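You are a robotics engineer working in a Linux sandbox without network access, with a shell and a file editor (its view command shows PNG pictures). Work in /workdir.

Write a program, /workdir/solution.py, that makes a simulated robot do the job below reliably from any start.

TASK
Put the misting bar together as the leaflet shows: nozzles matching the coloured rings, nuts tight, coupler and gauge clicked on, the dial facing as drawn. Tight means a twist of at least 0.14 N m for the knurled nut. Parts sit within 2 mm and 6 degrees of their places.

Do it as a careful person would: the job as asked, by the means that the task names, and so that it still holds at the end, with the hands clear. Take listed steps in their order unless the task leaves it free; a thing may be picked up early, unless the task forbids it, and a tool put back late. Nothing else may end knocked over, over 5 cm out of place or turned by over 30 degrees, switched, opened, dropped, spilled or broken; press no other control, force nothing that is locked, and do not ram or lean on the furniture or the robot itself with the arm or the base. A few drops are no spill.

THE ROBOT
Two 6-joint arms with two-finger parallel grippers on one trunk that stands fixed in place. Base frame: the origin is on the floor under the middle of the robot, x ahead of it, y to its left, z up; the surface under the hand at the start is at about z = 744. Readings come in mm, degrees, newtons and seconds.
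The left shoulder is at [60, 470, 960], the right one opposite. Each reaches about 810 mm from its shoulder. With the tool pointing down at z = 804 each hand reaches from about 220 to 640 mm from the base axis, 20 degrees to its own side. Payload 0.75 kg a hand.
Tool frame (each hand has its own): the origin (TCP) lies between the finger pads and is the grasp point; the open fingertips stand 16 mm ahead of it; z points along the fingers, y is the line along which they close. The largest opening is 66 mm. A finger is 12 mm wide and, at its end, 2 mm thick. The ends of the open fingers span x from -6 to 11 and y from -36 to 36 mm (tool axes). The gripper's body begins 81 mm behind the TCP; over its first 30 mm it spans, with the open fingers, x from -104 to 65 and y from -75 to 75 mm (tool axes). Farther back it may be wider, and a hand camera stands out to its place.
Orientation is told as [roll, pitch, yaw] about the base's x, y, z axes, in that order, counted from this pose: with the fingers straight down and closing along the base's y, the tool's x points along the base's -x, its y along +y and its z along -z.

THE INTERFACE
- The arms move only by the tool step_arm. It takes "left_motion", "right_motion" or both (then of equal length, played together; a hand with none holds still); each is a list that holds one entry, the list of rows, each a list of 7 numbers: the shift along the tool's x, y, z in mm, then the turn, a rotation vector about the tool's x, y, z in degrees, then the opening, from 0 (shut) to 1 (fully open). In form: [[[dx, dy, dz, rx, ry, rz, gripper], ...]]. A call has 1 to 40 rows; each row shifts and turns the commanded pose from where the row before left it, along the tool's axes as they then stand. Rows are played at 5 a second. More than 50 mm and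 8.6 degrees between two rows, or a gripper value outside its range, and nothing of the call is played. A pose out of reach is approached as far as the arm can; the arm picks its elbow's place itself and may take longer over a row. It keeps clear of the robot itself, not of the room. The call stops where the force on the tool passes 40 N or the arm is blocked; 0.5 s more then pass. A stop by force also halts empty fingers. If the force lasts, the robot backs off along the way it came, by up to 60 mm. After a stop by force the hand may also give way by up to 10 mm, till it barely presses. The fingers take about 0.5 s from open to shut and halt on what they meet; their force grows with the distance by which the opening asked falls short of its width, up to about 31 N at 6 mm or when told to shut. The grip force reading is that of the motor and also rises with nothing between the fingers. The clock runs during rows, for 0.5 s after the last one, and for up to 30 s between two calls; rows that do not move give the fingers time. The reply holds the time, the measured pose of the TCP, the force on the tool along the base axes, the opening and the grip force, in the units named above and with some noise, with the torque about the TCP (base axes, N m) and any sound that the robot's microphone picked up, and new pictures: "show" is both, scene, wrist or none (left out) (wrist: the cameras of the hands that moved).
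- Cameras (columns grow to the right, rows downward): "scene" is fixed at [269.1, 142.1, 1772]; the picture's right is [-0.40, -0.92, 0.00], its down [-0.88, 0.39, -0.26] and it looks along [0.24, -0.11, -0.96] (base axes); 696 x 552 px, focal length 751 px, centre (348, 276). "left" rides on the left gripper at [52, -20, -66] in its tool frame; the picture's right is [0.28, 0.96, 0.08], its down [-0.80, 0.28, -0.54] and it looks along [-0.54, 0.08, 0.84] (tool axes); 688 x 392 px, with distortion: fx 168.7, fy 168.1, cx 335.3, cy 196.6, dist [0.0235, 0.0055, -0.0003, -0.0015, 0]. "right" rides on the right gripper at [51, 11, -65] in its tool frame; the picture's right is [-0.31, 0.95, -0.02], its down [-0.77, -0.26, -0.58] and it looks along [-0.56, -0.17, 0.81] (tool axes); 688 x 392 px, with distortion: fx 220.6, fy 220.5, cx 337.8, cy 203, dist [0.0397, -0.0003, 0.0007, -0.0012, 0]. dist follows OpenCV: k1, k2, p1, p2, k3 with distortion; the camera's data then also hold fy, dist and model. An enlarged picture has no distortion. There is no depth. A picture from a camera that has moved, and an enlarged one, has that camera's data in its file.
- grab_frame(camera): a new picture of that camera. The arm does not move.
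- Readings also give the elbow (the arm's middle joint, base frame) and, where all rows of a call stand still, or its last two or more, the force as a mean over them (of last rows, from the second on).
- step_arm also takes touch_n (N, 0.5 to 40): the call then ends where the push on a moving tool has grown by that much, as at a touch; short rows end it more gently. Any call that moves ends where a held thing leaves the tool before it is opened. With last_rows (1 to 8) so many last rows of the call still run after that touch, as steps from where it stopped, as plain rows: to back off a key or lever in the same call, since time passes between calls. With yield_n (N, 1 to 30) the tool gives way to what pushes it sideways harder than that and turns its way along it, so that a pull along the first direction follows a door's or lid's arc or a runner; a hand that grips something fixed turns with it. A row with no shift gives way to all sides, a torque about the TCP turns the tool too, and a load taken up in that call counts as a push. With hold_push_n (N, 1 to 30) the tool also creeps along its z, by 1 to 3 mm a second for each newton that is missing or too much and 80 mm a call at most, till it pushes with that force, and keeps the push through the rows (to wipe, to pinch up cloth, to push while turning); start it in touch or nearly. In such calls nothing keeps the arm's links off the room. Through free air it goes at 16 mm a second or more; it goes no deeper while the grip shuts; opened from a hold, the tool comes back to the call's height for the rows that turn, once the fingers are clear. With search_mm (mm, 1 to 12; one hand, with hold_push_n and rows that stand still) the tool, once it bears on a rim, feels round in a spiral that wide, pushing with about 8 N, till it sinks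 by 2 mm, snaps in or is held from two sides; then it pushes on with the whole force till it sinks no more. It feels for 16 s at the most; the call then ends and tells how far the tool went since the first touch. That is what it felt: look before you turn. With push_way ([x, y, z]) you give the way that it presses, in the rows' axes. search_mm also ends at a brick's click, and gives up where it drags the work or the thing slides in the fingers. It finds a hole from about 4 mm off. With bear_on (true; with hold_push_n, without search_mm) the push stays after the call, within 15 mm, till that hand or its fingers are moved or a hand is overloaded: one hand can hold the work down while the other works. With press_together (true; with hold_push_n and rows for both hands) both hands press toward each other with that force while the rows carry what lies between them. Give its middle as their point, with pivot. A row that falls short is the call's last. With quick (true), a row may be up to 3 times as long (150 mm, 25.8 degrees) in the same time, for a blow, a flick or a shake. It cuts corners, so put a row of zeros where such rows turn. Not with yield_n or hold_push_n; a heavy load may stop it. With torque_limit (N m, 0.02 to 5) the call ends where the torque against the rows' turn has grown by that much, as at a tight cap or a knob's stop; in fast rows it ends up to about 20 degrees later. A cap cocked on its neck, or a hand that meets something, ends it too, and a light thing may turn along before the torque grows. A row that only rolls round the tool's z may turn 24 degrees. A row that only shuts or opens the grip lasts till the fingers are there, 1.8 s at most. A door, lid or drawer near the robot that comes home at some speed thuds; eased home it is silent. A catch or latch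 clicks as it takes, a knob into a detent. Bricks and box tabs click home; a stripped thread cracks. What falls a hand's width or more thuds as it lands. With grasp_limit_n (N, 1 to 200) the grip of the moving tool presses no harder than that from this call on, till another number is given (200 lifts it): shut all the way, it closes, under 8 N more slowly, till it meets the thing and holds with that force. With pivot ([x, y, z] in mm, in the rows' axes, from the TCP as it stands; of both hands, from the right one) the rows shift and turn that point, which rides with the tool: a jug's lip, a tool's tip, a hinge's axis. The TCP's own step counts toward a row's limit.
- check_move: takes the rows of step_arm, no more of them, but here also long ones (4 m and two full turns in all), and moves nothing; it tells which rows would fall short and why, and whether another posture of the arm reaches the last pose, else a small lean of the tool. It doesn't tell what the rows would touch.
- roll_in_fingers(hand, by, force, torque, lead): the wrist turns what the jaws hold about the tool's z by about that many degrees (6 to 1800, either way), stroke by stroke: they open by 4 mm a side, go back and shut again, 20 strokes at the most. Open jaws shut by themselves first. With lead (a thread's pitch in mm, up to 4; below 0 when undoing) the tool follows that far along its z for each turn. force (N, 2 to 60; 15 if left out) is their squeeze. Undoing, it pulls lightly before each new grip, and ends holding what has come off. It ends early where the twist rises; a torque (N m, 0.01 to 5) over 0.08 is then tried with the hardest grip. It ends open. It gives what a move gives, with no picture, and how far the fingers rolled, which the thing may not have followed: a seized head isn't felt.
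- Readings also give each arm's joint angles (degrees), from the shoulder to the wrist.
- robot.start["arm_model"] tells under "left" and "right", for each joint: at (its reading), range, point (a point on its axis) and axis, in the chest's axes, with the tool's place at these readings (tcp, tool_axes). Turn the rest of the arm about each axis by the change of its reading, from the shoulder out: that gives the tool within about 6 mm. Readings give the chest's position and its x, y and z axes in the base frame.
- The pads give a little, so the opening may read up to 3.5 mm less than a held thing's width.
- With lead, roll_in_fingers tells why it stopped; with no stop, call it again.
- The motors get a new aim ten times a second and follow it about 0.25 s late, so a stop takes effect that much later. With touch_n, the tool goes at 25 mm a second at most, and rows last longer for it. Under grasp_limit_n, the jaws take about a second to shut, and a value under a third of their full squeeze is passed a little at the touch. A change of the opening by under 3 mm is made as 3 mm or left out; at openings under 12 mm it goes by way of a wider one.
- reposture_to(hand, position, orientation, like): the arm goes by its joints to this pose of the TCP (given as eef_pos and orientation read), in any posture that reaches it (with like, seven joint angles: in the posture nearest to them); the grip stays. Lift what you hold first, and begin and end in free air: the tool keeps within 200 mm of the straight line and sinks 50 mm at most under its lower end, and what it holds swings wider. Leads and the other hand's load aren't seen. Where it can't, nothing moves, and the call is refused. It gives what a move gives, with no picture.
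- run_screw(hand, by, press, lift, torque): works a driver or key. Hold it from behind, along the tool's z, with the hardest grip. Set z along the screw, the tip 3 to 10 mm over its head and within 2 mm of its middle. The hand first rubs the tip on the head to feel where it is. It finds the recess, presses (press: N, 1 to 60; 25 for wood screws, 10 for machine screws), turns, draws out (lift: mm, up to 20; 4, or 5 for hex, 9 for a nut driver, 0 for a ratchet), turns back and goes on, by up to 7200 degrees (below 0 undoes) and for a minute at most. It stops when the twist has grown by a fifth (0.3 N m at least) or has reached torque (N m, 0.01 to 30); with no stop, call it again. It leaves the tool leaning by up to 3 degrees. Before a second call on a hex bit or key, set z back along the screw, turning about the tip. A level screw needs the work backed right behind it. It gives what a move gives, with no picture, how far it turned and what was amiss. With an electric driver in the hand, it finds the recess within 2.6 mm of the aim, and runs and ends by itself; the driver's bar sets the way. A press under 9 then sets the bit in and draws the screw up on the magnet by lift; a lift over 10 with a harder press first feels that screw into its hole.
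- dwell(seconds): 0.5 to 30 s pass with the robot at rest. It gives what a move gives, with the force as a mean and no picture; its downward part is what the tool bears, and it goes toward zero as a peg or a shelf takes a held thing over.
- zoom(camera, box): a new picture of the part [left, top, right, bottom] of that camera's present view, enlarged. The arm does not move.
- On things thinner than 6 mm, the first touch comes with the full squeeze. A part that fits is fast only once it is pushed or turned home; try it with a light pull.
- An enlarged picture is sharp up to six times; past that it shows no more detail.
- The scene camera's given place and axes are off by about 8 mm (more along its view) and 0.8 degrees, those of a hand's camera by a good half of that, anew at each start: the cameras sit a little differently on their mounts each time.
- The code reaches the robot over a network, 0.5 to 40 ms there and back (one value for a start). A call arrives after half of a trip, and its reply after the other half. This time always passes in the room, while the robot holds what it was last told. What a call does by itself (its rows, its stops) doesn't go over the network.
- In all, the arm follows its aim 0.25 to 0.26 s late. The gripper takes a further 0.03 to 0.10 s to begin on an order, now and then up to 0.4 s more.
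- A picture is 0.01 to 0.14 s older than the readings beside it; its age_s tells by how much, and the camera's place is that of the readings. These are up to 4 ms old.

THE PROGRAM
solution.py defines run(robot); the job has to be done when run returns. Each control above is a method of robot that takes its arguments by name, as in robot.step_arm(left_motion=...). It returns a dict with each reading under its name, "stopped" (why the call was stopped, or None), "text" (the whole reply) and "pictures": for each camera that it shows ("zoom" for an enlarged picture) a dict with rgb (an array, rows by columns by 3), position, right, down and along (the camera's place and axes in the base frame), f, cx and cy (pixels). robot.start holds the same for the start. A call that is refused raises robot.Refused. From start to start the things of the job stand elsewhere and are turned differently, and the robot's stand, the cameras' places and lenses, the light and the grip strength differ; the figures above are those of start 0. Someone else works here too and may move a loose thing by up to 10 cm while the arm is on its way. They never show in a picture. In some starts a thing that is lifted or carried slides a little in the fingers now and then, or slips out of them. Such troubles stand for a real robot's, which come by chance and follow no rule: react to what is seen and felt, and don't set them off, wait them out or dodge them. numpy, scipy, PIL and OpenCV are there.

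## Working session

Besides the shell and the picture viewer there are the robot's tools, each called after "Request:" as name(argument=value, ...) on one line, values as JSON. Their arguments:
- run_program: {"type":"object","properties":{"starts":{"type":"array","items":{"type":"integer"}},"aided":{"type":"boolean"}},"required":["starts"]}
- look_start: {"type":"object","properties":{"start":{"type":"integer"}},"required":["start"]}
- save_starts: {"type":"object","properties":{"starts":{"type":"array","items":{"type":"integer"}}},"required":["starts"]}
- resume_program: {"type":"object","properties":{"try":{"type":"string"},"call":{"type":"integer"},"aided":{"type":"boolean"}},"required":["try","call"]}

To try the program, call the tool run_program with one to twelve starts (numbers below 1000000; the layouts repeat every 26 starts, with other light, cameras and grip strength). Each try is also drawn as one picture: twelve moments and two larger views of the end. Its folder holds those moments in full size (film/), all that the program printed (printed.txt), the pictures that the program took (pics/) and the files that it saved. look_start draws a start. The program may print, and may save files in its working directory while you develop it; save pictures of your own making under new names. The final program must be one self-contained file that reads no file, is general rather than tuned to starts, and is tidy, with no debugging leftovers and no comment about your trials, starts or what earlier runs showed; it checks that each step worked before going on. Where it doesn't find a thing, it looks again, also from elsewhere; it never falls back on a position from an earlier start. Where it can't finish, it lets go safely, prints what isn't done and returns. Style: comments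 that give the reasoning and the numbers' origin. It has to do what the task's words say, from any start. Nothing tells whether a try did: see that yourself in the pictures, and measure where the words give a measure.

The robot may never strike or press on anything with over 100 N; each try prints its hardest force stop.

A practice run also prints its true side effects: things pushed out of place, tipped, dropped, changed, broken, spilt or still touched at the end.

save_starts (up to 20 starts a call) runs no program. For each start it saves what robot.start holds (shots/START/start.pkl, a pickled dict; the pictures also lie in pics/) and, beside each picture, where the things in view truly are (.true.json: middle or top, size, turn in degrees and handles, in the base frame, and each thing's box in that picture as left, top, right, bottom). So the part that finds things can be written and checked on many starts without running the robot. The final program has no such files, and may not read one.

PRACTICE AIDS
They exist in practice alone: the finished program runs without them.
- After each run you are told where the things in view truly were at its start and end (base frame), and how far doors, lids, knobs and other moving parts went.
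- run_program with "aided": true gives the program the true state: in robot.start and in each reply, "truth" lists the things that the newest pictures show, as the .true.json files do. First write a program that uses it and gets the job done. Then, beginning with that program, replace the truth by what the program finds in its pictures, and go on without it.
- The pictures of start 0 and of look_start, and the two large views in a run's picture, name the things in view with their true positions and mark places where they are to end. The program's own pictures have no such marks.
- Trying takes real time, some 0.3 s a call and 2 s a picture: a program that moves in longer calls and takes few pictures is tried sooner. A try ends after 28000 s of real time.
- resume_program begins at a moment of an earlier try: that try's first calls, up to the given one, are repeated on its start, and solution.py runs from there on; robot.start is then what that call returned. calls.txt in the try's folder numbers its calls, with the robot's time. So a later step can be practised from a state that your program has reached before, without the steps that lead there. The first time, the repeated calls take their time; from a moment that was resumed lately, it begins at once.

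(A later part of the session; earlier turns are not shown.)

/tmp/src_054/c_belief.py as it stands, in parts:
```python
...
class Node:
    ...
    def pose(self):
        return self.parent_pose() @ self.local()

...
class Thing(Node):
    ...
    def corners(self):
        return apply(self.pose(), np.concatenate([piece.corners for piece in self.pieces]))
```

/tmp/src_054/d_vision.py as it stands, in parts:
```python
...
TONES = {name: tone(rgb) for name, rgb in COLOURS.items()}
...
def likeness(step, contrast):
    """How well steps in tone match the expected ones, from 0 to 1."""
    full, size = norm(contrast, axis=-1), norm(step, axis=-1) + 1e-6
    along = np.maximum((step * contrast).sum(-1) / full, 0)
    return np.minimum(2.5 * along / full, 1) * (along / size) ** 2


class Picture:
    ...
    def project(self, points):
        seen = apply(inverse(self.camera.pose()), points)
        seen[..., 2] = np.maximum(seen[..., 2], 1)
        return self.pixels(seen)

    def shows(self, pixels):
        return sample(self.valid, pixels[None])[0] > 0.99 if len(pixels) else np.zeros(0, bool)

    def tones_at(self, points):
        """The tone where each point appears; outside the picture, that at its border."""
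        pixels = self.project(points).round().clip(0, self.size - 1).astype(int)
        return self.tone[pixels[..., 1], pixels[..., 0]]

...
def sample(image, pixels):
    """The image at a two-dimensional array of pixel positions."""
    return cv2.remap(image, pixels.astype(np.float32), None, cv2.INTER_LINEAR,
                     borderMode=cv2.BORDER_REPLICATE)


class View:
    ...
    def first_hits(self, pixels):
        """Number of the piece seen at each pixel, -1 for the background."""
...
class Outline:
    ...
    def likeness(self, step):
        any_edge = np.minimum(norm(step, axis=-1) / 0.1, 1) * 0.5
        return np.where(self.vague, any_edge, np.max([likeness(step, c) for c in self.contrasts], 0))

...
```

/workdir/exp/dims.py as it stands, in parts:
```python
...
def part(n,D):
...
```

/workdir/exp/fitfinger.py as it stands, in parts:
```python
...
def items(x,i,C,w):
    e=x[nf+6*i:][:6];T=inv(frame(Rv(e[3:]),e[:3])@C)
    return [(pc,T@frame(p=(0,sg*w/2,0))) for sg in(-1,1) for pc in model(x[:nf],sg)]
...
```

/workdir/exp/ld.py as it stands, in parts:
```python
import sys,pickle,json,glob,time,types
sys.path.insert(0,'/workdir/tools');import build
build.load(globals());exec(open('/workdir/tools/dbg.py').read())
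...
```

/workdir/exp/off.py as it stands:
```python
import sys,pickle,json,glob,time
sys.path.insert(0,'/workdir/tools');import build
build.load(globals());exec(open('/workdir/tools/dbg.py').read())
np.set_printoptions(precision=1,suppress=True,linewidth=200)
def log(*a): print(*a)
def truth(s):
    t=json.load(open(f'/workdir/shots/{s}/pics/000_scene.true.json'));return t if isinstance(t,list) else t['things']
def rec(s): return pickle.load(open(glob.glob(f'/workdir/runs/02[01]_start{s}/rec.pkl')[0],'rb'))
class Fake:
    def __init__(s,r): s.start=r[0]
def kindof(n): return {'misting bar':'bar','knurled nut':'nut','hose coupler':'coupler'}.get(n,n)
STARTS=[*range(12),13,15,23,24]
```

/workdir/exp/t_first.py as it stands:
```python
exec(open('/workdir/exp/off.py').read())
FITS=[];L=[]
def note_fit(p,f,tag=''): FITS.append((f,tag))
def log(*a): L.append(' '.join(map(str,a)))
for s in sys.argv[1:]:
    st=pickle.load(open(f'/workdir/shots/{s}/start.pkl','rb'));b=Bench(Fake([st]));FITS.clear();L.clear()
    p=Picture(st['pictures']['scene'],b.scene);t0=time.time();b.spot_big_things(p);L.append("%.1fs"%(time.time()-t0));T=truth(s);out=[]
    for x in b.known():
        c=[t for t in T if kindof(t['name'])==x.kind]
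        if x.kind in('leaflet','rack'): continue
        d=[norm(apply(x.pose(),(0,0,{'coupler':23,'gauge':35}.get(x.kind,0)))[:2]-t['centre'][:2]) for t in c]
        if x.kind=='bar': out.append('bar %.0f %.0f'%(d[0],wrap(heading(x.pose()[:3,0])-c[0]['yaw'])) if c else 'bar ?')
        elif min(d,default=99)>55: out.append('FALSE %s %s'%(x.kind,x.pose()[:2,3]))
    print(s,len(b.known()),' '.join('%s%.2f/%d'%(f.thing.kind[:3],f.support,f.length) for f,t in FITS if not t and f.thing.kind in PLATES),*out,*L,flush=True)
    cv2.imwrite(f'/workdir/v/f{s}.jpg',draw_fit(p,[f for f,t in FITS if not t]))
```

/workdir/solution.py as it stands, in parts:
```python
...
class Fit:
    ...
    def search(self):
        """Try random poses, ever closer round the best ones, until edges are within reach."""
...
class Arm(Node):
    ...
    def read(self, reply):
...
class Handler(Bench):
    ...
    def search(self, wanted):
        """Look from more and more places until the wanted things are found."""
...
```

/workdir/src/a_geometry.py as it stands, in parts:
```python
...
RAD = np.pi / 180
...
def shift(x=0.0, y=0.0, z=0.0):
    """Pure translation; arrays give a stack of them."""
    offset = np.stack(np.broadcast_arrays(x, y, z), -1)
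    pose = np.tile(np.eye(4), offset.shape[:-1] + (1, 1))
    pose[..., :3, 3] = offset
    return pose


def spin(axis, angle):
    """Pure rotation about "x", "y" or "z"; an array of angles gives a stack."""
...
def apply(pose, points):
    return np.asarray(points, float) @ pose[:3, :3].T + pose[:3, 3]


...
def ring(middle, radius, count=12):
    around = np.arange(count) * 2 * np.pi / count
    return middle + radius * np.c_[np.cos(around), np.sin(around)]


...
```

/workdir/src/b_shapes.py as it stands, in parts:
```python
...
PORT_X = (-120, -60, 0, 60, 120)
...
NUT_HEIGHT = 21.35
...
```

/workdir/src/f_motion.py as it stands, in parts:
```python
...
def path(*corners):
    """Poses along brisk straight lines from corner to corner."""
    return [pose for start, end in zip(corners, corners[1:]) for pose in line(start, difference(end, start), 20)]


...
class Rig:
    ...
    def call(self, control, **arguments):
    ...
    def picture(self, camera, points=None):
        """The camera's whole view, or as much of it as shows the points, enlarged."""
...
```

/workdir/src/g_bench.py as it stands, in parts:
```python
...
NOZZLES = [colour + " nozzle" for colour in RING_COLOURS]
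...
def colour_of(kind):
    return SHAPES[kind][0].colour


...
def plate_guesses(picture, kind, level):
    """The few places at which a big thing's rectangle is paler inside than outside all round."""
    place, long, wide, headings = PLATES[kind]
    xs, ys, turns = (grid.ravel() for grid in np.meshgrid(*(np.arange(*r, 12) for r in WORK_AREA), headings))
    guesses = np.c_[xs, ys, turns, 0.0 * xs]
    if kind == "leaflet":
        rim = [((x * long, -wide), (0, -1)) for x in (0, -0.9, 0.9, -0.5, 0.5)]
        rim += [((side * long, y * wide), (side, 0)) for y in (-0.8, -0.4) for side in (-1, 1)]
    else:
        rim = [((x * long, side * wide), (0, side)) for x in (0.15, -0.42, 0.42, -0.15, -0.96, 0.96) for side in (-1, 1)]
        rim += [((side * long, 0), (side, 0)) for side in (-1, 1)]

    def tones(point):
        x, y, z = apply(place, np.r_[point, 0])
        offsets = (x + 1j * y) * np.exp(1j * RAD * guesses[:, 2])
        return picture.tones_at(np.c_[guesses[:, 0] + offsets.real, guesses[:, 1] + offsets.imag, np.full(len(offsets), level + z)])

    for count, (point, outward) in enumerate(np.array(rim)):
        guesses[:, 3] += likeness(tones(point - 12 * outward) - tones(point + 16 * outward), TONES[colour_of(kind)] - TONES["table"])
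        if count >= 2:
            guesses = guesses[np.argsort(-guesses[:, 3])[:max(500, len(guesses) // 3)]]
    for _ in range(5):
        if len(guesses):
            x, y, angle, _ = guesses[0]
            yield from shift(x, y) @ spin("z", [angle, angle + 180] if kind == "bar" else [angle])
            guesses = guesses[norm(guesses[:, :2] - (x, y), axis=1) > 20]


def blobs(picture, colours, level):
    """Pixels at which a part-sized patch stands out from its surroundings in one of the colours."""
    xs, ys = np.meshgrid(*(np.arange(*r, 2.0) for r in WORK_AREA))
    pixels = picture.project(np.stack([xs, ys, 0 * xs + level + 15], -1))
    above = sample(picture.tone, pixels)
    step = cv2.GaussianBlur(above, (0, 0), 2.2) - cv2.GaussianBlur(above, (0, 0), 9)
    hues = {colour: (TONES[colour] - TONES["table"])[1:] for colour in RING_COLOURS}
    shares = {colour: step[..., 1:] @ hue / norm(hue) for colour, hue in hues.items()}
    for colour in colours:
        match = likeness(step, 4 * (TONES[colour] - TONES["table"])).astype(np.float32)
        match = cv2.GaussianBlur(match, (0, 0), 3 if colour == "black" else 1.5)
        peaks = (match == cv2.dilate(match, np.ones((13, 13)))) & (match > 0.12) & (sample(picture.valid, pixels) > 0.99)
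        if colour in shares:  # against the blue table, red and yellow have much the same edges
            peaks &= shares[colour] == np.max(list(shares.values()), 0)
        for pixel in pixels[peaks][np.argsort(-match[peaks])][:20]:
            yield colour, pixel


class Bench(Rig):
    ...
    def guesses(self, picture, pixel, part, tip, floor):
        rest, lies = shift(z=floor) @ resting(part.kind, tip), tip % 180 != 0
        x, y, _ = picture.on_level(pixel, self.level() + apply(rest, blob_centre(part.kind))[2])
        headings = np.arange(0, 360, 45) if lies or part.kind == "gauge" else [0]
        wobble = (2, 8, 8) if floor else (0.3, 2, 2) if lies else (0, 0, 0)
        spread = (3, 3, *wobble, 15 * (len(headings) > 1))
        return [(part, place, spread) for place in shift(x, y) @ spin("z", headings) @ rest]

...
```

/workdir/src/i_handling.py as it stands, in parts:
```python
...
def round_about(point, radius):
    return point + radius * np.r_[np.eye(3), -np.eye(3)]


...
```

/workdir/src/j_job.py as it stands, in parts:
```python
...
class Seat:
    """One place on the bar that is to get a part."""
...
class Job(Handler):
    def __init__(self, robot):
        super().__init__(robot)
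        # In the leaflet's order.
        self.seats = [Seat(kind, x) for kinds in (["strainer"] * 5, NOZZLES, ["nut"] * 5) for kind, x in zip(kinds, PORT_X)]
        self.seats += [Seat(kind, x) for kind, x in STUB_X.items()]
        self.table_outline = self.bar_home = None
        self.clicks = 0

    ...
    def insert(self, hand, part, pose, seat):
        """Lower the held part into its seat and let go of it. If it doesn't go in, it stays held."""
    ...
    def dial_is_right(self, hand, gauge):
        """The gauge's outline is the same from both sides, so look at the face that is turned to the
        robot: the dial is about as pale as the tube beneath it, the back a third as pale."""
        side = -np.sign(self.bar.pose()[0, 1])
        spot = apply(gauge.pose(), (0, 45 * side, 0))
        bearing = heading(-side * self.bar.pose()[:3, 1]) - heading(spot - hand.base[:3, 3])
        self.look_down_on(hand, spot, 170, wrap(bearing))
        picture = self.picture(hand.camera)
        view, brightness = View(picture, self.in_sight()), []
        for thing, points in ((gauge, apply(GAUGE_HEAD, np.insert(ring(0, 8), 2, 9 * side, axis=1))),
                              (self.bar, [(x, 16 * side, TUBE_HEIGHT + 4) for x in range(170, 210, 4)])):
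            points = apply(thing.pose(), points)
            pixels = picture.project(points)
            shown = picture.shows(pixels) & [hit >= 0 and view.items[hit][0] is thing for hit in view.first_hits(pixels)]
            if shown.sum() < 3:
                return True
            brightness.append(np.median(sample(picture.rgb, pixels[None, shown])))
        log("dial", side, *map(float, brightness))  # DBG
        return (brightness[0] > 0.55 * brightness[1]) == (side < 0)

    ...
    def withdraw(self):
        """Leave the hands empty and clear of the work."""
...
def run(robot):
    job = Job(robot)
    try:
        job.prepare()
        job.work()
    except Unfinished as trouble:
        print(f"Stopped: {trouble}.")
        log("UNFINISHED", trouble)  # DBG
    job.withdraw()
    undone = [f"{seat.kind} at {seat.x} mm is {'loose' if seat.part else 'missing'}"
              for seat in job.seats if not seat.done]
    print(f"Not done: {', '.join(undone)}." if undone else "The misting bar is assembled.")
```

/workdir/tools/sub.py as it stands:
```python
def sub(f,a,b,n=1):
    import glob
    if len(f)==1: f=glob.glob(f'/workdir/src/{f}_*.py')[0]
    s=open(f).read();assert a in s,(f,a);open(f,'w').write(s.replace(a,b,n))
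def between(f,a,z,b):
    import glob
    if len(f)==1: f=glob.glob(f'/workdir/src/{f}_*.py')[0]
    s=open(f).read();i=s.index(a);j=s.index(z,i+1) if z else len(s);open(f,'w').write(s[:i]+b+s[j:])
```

View /workdir/v/a.png

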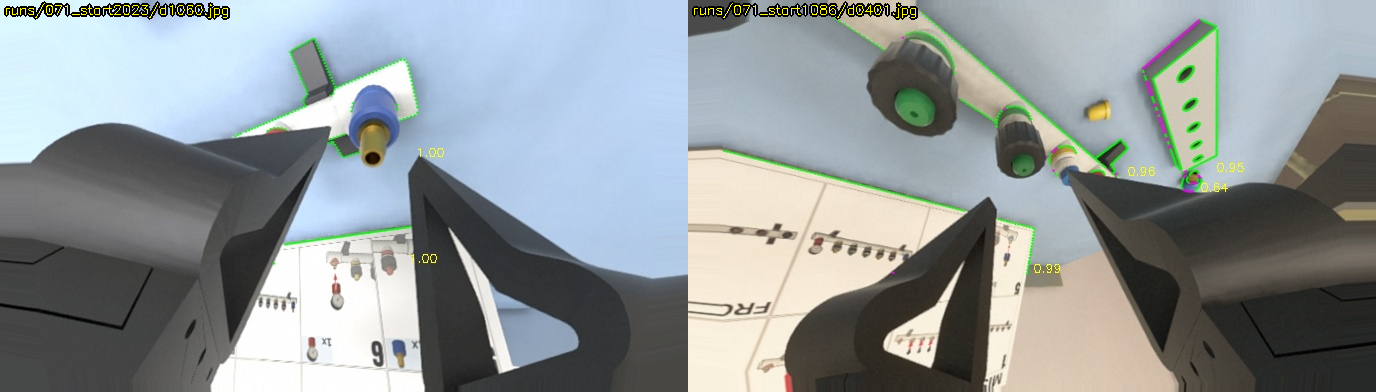

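```bash
cd /workdir && cat src/a_geometry.py src/h_plan.py; cat tools/build.py
```

```text
"""Put the misting bar together as its leaflet shows: a strainer, the nozzle of the ring's colour and a
tight nut on each of the five ports, then the coupler and the gauge clicked onto their stubs.

All things are found and measured by fitting their outlines to the pictures, and the same fits tell
how the arms and cameras truly stand. Each move is planned from the newest look, checked by sight,
touch or sound, and made anew if it didn't work.
"""

import collections
import contextlib
import functools
import itertools

import cv2
import numpy as np
from scipy.optimize import linear_sum_assignment
from scipy.spatial import ConvexHull
from scipy.spatial.transform import Rotation

# ----------------------------------------------------------------------------------------------
# Geometry. Lengths are in mm, angles in degrees, poses are 4x4 matrices (or stacks of them).
# ----------------------------------------------------------------------------------------------

RAD = np.pi / 180
UP = np.array([0.0, 0.0, 1.0])
norm = np.linalg.norm


def shift(x=0.0, y=0.0, z=0.0):
    """Pure translation; arrays give a stack of them."""
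    offset = np.stack(np.broadcast_arrays(x, y, z), -1)
    pose = np.tile(np.eye(4), offset.shape[:-1] + (1, 1))
    pose[..., :3, 3] = offset
    return pose


def spin(axis, angle):
    """Pure rotation about "x", "y" or "z"; an array of angles gives a stack."""
    angle = np.asarray(angle, float) * RAD
    i, j = {"x": (1, 2), "y": (2, 0), "z": (0, 1)}[axis]
    pose = np.tile(np.eye(4), angle.shape + (1, 1))
    pose[..., i, i] = pose[..., j, j] = np.cos(angle)
    pose[..., j, i] = np.sin(angle)
    pose[..., i, j] = -np.sin(angle)
    return pose


def frame(axes, origin):
    pose = np.eye(4)
    pose[:3, :3], pose[:3, 3] = axes, origin
    return pose


def inverse(pose):
    return np.linalg.inv(pose)


def apply(pose, points):
    return np.asarray(points, float) @ pose[:3, :3].T + pose[:3, 3]


def turn(vector):
    """Rotation matrix of a rotation vector."""
    return cv2.Rodrigues(np.asarray(vector, float) * RAD)[0]


def turn_vector(axes):
    return Rotation.from_matrix(axes).as_rotvec(degrees=True)


def nudged(pose, by):
    """The pose shifted by by[:3] and turned by by[3:] about its own origin (outer axes)."""
    return frame(turn(by[3:]) @ pose[:3, :3], pose[:3, 3] + by[:3])


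def difference(goal, pose):
    """The nudge that takes pose to goal."""
    return np.r_[goal[:3, 3] - pose[:3, 3], turn_vector(goal[:3, :3] @ pose[:3, :3].T)]


def ring(middle, radius, count=12):
    around = np.arange(count) * 2 * np.pi / count
    return middle + radius * np.c_[np.cos(around), np.sin(around)]


def heading(vector):
    return np.arctan2(vector[..., 1], vector[..., 0]) / RAD


def wrap(angle):
    return (angle + 180) % 360 - 180


def angle_between(a, b):
    return np.arctan2(norm(np.cross(a, b)), np.dot(a, b)) / RAD


def aligning(a, b):
    """Smallest rotation vector that takes direction a to direction b."""
    axis = np.cross(a, b)
    return axis / max(norm(axis), 1e-9) * angle_between(a, b)
# ----------------------------------------------------------------------------------------------
# Planning. Pointing straight down, a hand reaches only 600 mm from its shoulder; much of the work
# lies farther out and needs a leaning tool. Every tool pose gets a cost for its lean, for joints
# near their limits and for closeness to other things; the cost is infinite where it won't do.
# ----------------------------------------------------------------------------------------------

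MOST_LEAN = 58  # beyond this the hand's camera hangs lower than the fingertips
RELAY_COST = 5  # of setting a part down on the way and taking it anew

# The joints' ranges, less room for corrections. Elbow and wrist are kept from going straight: with the
# elbow bent by under 40 degrees, a hand comes down several millimetres off its mark.
JOINT_LOW, JOINT_HIGH = np.array([(-110, -90, 28, -150, 12, -169), (110, 69, 160, 150, 120, 169)])
JOINT_COMFORT, JOINT_COST = (20, 6, 32, 50, 12, 30), (1, 1, 7, 1, 1, 1)

# For round parts: the height on the part down to which the fingertips go, and its width there.
HOLDS = {"strainer": (22.7, 17.8), "nut": (2.5, 31.6), "coupler": (6, 25.6), **dict.fromkeys(NOZZLES, (6.8, 13.5))}
PLAY = 14  # by so much the fingers open wider than a part


@functools.cache
def grasps(kind):
    """Tool poses in the thing's frame, and the thing's width between the fingers for each."""
    def family(width, places, turns, leans, short=0):
        return [(place @ about_z @ about_y @ shift(z=short), width) for place, about_z, about_y
                in itertools.product(places.reshape(-1, 4, 4), spin("z", turns), spin("y", leans))]

    if kind == "gauge":
        # Across the head's rim (away from the stem), across its faces, or across the socket.
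        holds = (family(38.8, GAUGE_HEAD, np.r_[50:131:20, -130:-49:20], np.r_[0:360:10])
                 + family(18, shift(*GAUGE_HEAD[:3, 3]), (0, 180), np.r_[-50:51:10])
                 + family(25.6, shift(z=11), np.r_[0:360:10], np.r_[75:151:15, -150:-74:15], short=3))
    elif kind == "bar":
        # Across the tube beside the middle port; held farther out, the bar would slew when it's slid.
        places = shift([-30, 30], 0, TUBE_HEIGHT)[:, None] @ spin("x", np.r_[-30:31:10])
        holds = family(27, places, (0, 180), np.r_[-40:41:10])
    else:
        leans = np.arange(-180, 180, 5)
        floor, width = HOLDS[kind]
        tip = np.interp(np.abs(leans), (0, 25, 60, 90), (5.5, 7.6, 7.6, 5))  # lowest corner, from PAD
        by_flange = (np.abs(leans) > 100) & (kind in NOZZLES)
        holds = list(zip(shift(z=np.where(by_flange, 3, floor + tip)) @ spin("y", leans), np.where(by_flange, 17.9, width)))
        # One that lies crosswise far out can only be had end to end.
        length = max(piece.corners[:, 2].max() for piece in SHAPES[kind])
        holds += family(length, shift(z=length / 2) @ spin("x", 90), (0, 180), [0])
    poses, widths = map(np.array, zip(*holds))
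    return poses @ DOWN @ shift(*-PAD), widths


def alike(kind):
    """The turns that leave a part looking the same."""
    return spin("z", np.arange(0, 360, 10) if kind in HOLDS else [0])


def off_table(poses, width, level):
    """The tool poses, raised by up to 3 mm where the fingertips would touch the table."""
    tips = np.array([(x, side * (width / 2 + 1.6), 16.2, 1) for x in (-1.7, 8.3) for side in (-1, 1)])
    return shift(z=np.clip(level + 1.2 - (poses[..., 2, :] @ tips.T).min(-1), 0, 3)) @ poses


@functools.cache
def hand_points(hand, width):
    """The outside of a hand: fingers, camera, rail, motor housing and wrist."""
    fingers = fingers_shape(width)
    camera = block("black", (-12, 15), (-16, 16), (-28, 0), shift(*hand.camera.place[:3, 3]))
    return np.r_[surface(fingers[:2], 7), surface(fingers[2:] + [camera], 13), surface(SHAPES["gripper"], 22)]


class Terrain:
    """Height map of all that a hand has to keep clear of, grown by a few margins."""

    CELL, CORNER, SIZE = 1.5, np.array([50, -1000]), (700, 1340)
    MARGINS = {1.5: np.inf, 3: 3, 6: 1, 10.5: 0.4}  # cost of coming nearer than so many mm

    def __init__(self, level, things):
        self.level = level
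        self.heights = np.full(self.SIZE, level, np.float32)
        self.heights[:self.cells((180, 0))[0]] = 835  # the plate that carries the arms
        solids = [apply(thing.pose(), piece.corners) for thing in things for piece in thing.pieces]
        for corners in sorted(solids, key=lambda solid: solid[:, 2].max()):
            plan = cv2.convexHull(self.cells(corners)[:, ::-1].copy())
            cv2.fillConvexPoly(self.heights, plan, float(corners[:, 2].max()))
        self.grown = []
        for margin in self.MARGINS:
            disc = cv2.getStructuringElement(cv2.MORPH_ELLIPSE, (2 * round(margin / self.CELL) + 1,) * 2)
            grown = cv2.dilate(self.heights, disc)
            self.grown.append((grown + margin * (grown > level + 1)).ravel())

    def cells(self, points):
        cells = (np.asarray(points)[..., :2] - self.CORNER) / self.CELL + 0.5
        return cells.clip(0, np.subtract(self.SIZE, 1)).astype(np.int32)

    def crowding(self, poses, points):
        """For each pose, the cost of how near the points that ride on it come to anything."""
        world = points @ poses[:, :3, :3].swapaxes(1, 2) + poses[:, None, :3, 3]
        cells = self.cells(world)
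        cells = cells[..., 0] * self.SIZE[1] + cells[..., 1]
        touches = [(world[..., 2] < grown[cells]).any(1) for grown in self.grown]
        return np.select(touches, list(self.MARGINS.values()))

    def room(self, points):
        """Distance from each point on the table to the nearest thing."""
        room = cv2.distanceTransform((self.heights < self.level + 1).astype(np.uint8), cv2.DIST_L2, 5)
        return room[tuple(self.cells(points).T)] * self.CELL


def joints_for(hand, poses):
    """About what the motors read at these true poses, taking the sag of a stretched arm."""
    return solve(inverse(hand.parent.pose()) @ poses) - hand.errors(gravity_torques((0, 50, 60, 0, 45, 0)))


def strain(hand, poses):
    joints = joints_for(hand, poses)
    margins = np.minimum(joints - JOINT_LOW, JOINT_HIGH - joints) / JOINT_COMFORT
    return np.where(margins < 0, np.inf, np.maximum(1 - margins, 0) ** 2) @ JOINT_COST


def apart(poses, pose):
    """How much poses differ: 1 stands for 100 mm or about 40 degrees."""
    return norm((poses - pose) * (1, 1, 1, 0.01), axis=(-2, -1))


def pose_costs(hand, poses, width, terrain):
    """Cost of each of a stack of tool poses, with the fingers open this wide."""
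    lean = np.arccos(np.clip(-poses[..., 2, 2], -1, 1)) / RAD
    skew = np.arcsin(np.clip(poses[..., 2, 1], -1, 1)) / RAD  # one finger lower than the other
    costs = np.where((lean < MOST_LEAN) & (np.abs(skew) < 42), (lean / 45) ** 2 + (skew / 25) ** 2, np.inf)
    for failure in hand.failures:
        costs += 1.5 * (apart(poses, failure) < 0.45)
    good = np.isfinite(costs)
    costs[good] += strain(hand, poses[good])
    good = np.isfinite(costs)
    costs[good] += terrain.crowding(poses[good], hand_points(hand, width))
    return costs


class Reach:
    """For a part at one place: the cheapest tool pose for each hand and grasp, and its cost."""

    def __init__(self, hands, kind, place, terrain):
        holds, widths = grasps(kind)
        self.hands, self.place, self.widths = hands, place, widths
        poses = place @ alike(kind)[:, None] @ holds
        costs = np.zeros((len(hands),) + poses.shape[:2])
        for width in set(widths):
            same = widths == width
            poses[:, same] = off_table(poses[:, same], width + PLAY, terrain.level)
            for number, hand in enumerate(hands):
                costs[number][:, same] = pose_costs(hand, poses[:, same], width + PLAY, terrain)
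        for number, hand in enumerate(hands):
            # A camera that looks along the part's axis can't see whether the part has tipped.
            sight = (holds @ hand.camera.place)[:, :3, 3] - blob_centre(kind)
            costs[number] += 2 * (np.abs(sight[:, 2]) > np.cos(24 * RAD) * norm(sight, axis=1))
        self.costs, self.poses = costs.min(1), poses[costs.argmin(1), np.arange(len(holds))]

    def best(self, extra=0):
        """The hand, tool pose and width that cost least, with some extra costs added."""
        number, grasp = np.unravel_index((self.costs + extra).argmin(), self.costs.shape)
        return self.hands[number], self.poses[number, grasp], self.widths[grasp]


def holding_costs(hands, part):
    """A Reach's costs for a held part: only the hand and the grasp that it is in are to be had."""
    holds, widths = grasps(part.kind)
    hold = inverse(part.local())
    rows = slice(0 if part.kind == "gauge" else 2, 3)
    misfit = apart(holds[:, rows], hold[rows]) + np.abs(widths - part.parent.width)
    costs = np.full((len(hands), len(holds)), np.inf)
    costs[hands.index(part.parent), misfit.argmin()] = 0
    return costs


def first_leg(taking, goal, relays):
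    """Cheapest way for a part, given the costs of taking it, by up to three relays to the goal. Gives
    the whole cost, and for its first leg the numbers of the hand and the grasp and where it ends."""
    stops = [goal] + relays
    costs = np.array([stop.costs for stop in stops])
    onward = np.r_[0, np.full(len(relays), np.inf)][:, None, None]
    for _ in range(3):
        onward[1:] = RELAY_COST + (costs[1:] + (costs + onward).min(0)).min((1, 2), keepdims=True)
    total = taking + costs + onward
    stop, hand, grasp = np.unravel_index(total.argmin(), total.shape)
    return total.min(), hand, grasp, stops[stop]


def best_stroke(hands, place, terrain):
    """The hand, and its poses in a nut's frame, for a long clockwise turn of the nut. A leaning tool
    has to swing round the nut, which its reach allows for about a third of a turn."""
    holds, widths = grasps("nut")
    strokes = spin("z", np.arange(720, 0, -5))[:, None] @ holds
    best = 0, None, []
    for hand in hands:
        possible = np.isfinite(pose_costs(hand, place @ strokes, widths[0] + PLAY, terrain))
        elbows = joints_for(hand, place @ strokes)[..., 2]
        lengths = np.zeros(len(holds), int)
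        for last in range(len(strokes)):
            # Where a stroke begins the hand has to land, which goes badly with a straight elbow.
            lengths = (lengths + 1) * (possible[last] & (elbows[last] > np.where(lengths, 38, 50)))
            merits = lengths * -holds[:, 2, 2] ** 3 * (lengths > 3)
            grasp = merits.argmax()
            if merits[grasp] > best[0]:
                best = merits[grasp], hand, strokes[last + 1 - lengths[grasp]:last + 1, grasp]
    return best[1:]
"""python3 tools/build.py [--final] [--skip=xyz] [extra.py ...] : src/*.py (+extras) -> solution.py ; lines ending in '# DBG' are dropped by --final"""
import glob,sys
def text(extra=(),skip='',final=False):
    fs=[f for f in sorted(glob.glob('/workdir/src/*.py')) if f.split('/')[-1][0] not in skip]+list(extra)
    t='\n\n\n'.join(open(f).read().strip('\n') for f in fs)+'\n'
    return ''.join(l for l in t.splitlines(True) if not(final and l.rstrip().endswith('# DBG')))
def load(g,skip=''):
    for f in sorted(glob.glob('/workdir/src/*.py')):
        if f.split('/')[-1][0] not in skip: exec(compile(open(f).read(),f,'exec'),g)
if __name__=='__main__':
    a=sys.argv[1:];skip=''.join(x[7:] for x in a if x.startswith('--skip='))
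    open('/workdir/solution.py','w').write(text([x for x in a if x[:2]!='--'],skip,'--final' in a))
```

```bash
cd /workdir && cat > tools/lint.py <<'E'
import ast,builtins,re,collections,symtable
s=open('/workdir/solution.py').read();t=ast.parse(s);W=collections.Counter(re.findall(r'[A-Za-z_]\w*',re.sub(r'""".*?"""|#[^\n]*','',s,flags=re.S)))
g={};exec(compile(s,'s','exec'),g)
def walk(tb):
    for y in tb.get_symbols():
        if y.is_global() and y.is_referenced() and y.get_name() not in g and not hasattr(builtins,y.get_name()): print('undefined',y.get_name(),tb.get_name())
    for c in tb.get_children(): walk(c)
walk(symtable.symtable(s,'s','exec'))
for n in ast.walk(t):
    if isinstance(n,(ast.FunctionDef,ast.ClassDef)) and W[n.name]<2 and n.name!='run': print('unused',n.name)
    if isinstance(n,ast.Attribute) and isinstance(n.ctx,ast.Store) and not any(isinstance(m,ast.Attribute) and m.attr==n.attr and isinstance(m.ctx,ast.Load) for m in ast.walk(t)): print('unused attr',n.attr)
    if isinstance(n,ast.FunctionDef):
        L={m.id for m in ast.walk(n) if isinstance(m,ast.Name) and isinstance(m.ctx,ast.Load)}
        for v in {m.id for m in ast.walk(n) if isinstance(m,ast.Name) and isinstance(m.ctx,ast.Store)}|{a.arg for a in n.args.args}:
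            if v not in L and v not in('_','self'): print('unused local',n.name,v)
for k in g:
    if W[k]==1 and k!='run': print('unused global',k)
for i,l in enumerate(s.splitlines(),1):
    if len(l)>120: print('long',i,len(l),l.strip()[:150])
    if re.search(r'DBG|\blog\(|\bsave\(|note_|TODO|trial|\bstart \d',l) and 'np.log' not in l: print('left',i,l)
print(len(s.splitlines()),'lines')
E
python3 tools/build.py --final && python3 tools/lint.py
```

```text
undefined z top
undefined colour top
undefined name top
undefined rgb top
long 983 121 rim = [((x * long, side * wide), (0, side)) for x in (0.15, -0.42, 0.42, -0.15, -0.96, 0.96) for side in (-1, 1)]
long 989 132 return picture.tones_at(np.c_[guesses[:, 0] + offsets.real, guesses[:, 1] + offsets.imag, np.full(len(offsets), level + z)])
long 992 133 guesses[:, 3] += likeness(tones(point - 12 * outward) - tones(point + 16 * outward), TONES[colour_of(kind)] - TONES["table"])
long 1013 121 peaks = (match == cv2.dilate(match, np.ones((13, 13)))) & (match > 0.12) & (sample(picture.valid, pixels) > 0.99)
long 1081 127 circles = [np.insert(ring(0, radius + side, 24), 2, NUT_HEIGHT, axis=1) for radius in NUT_RIMS for side in (-1.5, 1.5)]
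long 1241 124 holds = list(zip(shift(z=np.where(by_flange, 3, floor + tip)) @ spin("y", leans), np.where(by_flange, 17.9, width)))
long 1513 122 return self.picture(hand.camera, round_about(part.corners().mean(0), 50 if part.kind in ("nut", "gauge") else 35))
long 1653 124 self.seats = [Seat(kind, x) for kinds in (["strainer"] * 5, NOZZLES, ["nut"] * 5) for kind, x in zip(kinds, PORT_X)]
long 1884 121 shown = picture.shows(pixels) & [hit >= 0 and view.items[hit][0] is thing for hit in view.first_hits(pixels)]
2047 lines
```

```bash
cd /workdir && cat > /tmp/e.py <<'E'
import sys;sys.path.insert(0,'/workdir/tools')
from sub import *
sub('g','''        rim = [((x * long, side * wide), (0, side)) for x in (0.15, -0.42, 0.42, -0.15, -0.96, 0.96) for side in (-1, 1)]
''','''        between_ports = (0.15, -0.42, 0.42, -0.15, -0.96, 0.96)
        rim = [((x * long, side * wide), (0, side)) for x in between_ports for side in (-1, 1)]
''')
between('g','''        offsets = (x + 1j * y)''','''        if count >= 2:''','''        spots = guesses[:, 0] + 1j * guesses[:, 1] + (x + 1j * y) * np.exp(1j * RAD * guesses[:, 2])
        return picture.tones_at(np.c_[spots.real, spots.imag, np.full(len(spots), level + z)])

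    # Each point of the rim adds to a guess's score; to save time only the best third go on to the next.
    contrast = TONES[colour_of(kind)] - TONES["table"]
    for count, (point, outward) in enumerate(np.array(rim)):
        guesses[:, 3] += likeness(tones(point - 12 * outward) - tones(point + 16 * outward), contrast)
''')
sub('g','''    above = sample(picture.tone, pixels)
''','''    above, shown = sample(picture.tone, pixels), sample(picture.valid, pixels) > 0.99
''')
sub('g',''' & (sample(picture.valid, pixels) > 0.99)''',''' & shown''')
sub('g','''        circles = [np.insert(ring(0, radius + side, 24), 2, NUT_HEIGHT, axis=1) for radius in NUT_RIMS for side in (-1.5, 1.5)]
''','''        circles = [np.insert(ring(0, radius + side, 24), 2, NUT_HEIGHT, axis=1)
                   for radius in NUT_RIMS for side in (-1.5, 1.5)]
''')
sub('h','''        holds = list(zip(shift(z=np.where(by_flange, 3, floor + tip)) @ spin("y", leans), np.where(by_flange, 17.9, width)))
''','''        holds = list(zip(shift(z=np.where(by_flange, 3, floor + tip)) @ spin("y", leans),
                         np.where(by_flange, 17.9, width)))
''')
sub('i','''        return self.picture(hand.camera, round_about(part.corners().mean(0), 50 if part.kind in ("nut", "gauge") else 35))
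''','''        radius = 50 if part.kind in ("nut", "gauge") else 35
        return self.picture(hand.camera, round_about(part.corners().mean(0), radius))
''')
sub('j','''        # In the leaflet's order.
        self.seats = [Seat(kind, x) for kinds in (["strainer"] * 5, NOZZLES, ["nut"] * 5) for kind, x in zip(kinds, PORT_X)]
''','''        steps = ["strainer"] * 5, NOZZLES, ["nut"] * 5  # in the leaflet's order
        self.seats = [Seat(kind, x) for kinds in steps for kind, x in zip(kinds, PORT_X)]
''')
sub('j','''            points = apply(thing.pose(), points)
            pixels = picture.project(points)
            shown = picture.shows(pixels) & [hit >= 0 and view.items[hit][0] is thing for hit in view.first_hits(pixels)]
''','''            pixels = picture.project(apply(thing.pose(), points))
            in_front = [hit >= 0 and view.items[hit][0] is thing for hit in view.first_hits(pixels)]
            shown = picture.shows(pixels) & in_front
''')
sub('j','''    job.withdraw()
    undone''','''    finally:
        job.withdraw()
    undone''')
E
python3 /tmp/e.py; python3 exp/t_first.py 1086 0; python3 tools/build.py --final && python3 tools/lint.py
cat exp/t_far.py | head -40
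```

```text
1086 3 bar0.77/504 lea1.00/379 rac0.84/528 bar 14 -0 align 7 [ 68.  35.  94. 134.   0.   0. 160. 197.   0.   0.] 3.1s
0 3 bar0.97/1398 lea0.86/582 rac0.96/423 bar 8 -0 align 0 [506. 318.   0.   0.   0.   0.   0.   0.   0.   0.] 3.3s
undefined z top
undefined colour top
undefined name top
undefined rgb top
2054 lines
import json,glob,numpy as np,collections
S=collections.defaultdict(dict)
for n in sorted(int(d.split('/')[1]) for d in glob.glob('shots/*') if d.split('/')[1].isdigit()):
    T={}
    for f in glob.glob(f'shots/{n}/pics/*.true.json'):
        for x in json.load(open(f))['things']:
            if any(k in x['name'] for k in('nut','nozzle','coupler','gauge','bar')) or x['name']=='strainer': T[tuple(x['centre'])]=x
    D=max(int(np.hypot(c[0]-60,abs(c[1])-470)) for c,k in T.items() if 'bar' not in k['name'])
    b=[k for k in T.values() if 'bar' in k['name']]
    if b: S[n%26].setdefault((*map(int,b[0]['centre'][:2]),int(b[0]['yaw'])),[]).append((n,D))
for l,v in S.items():
    if len(v)>1: print(l,[(k,len(x),x[-1][0],max(d for _,d in x)) for k,x in v.items()])
```

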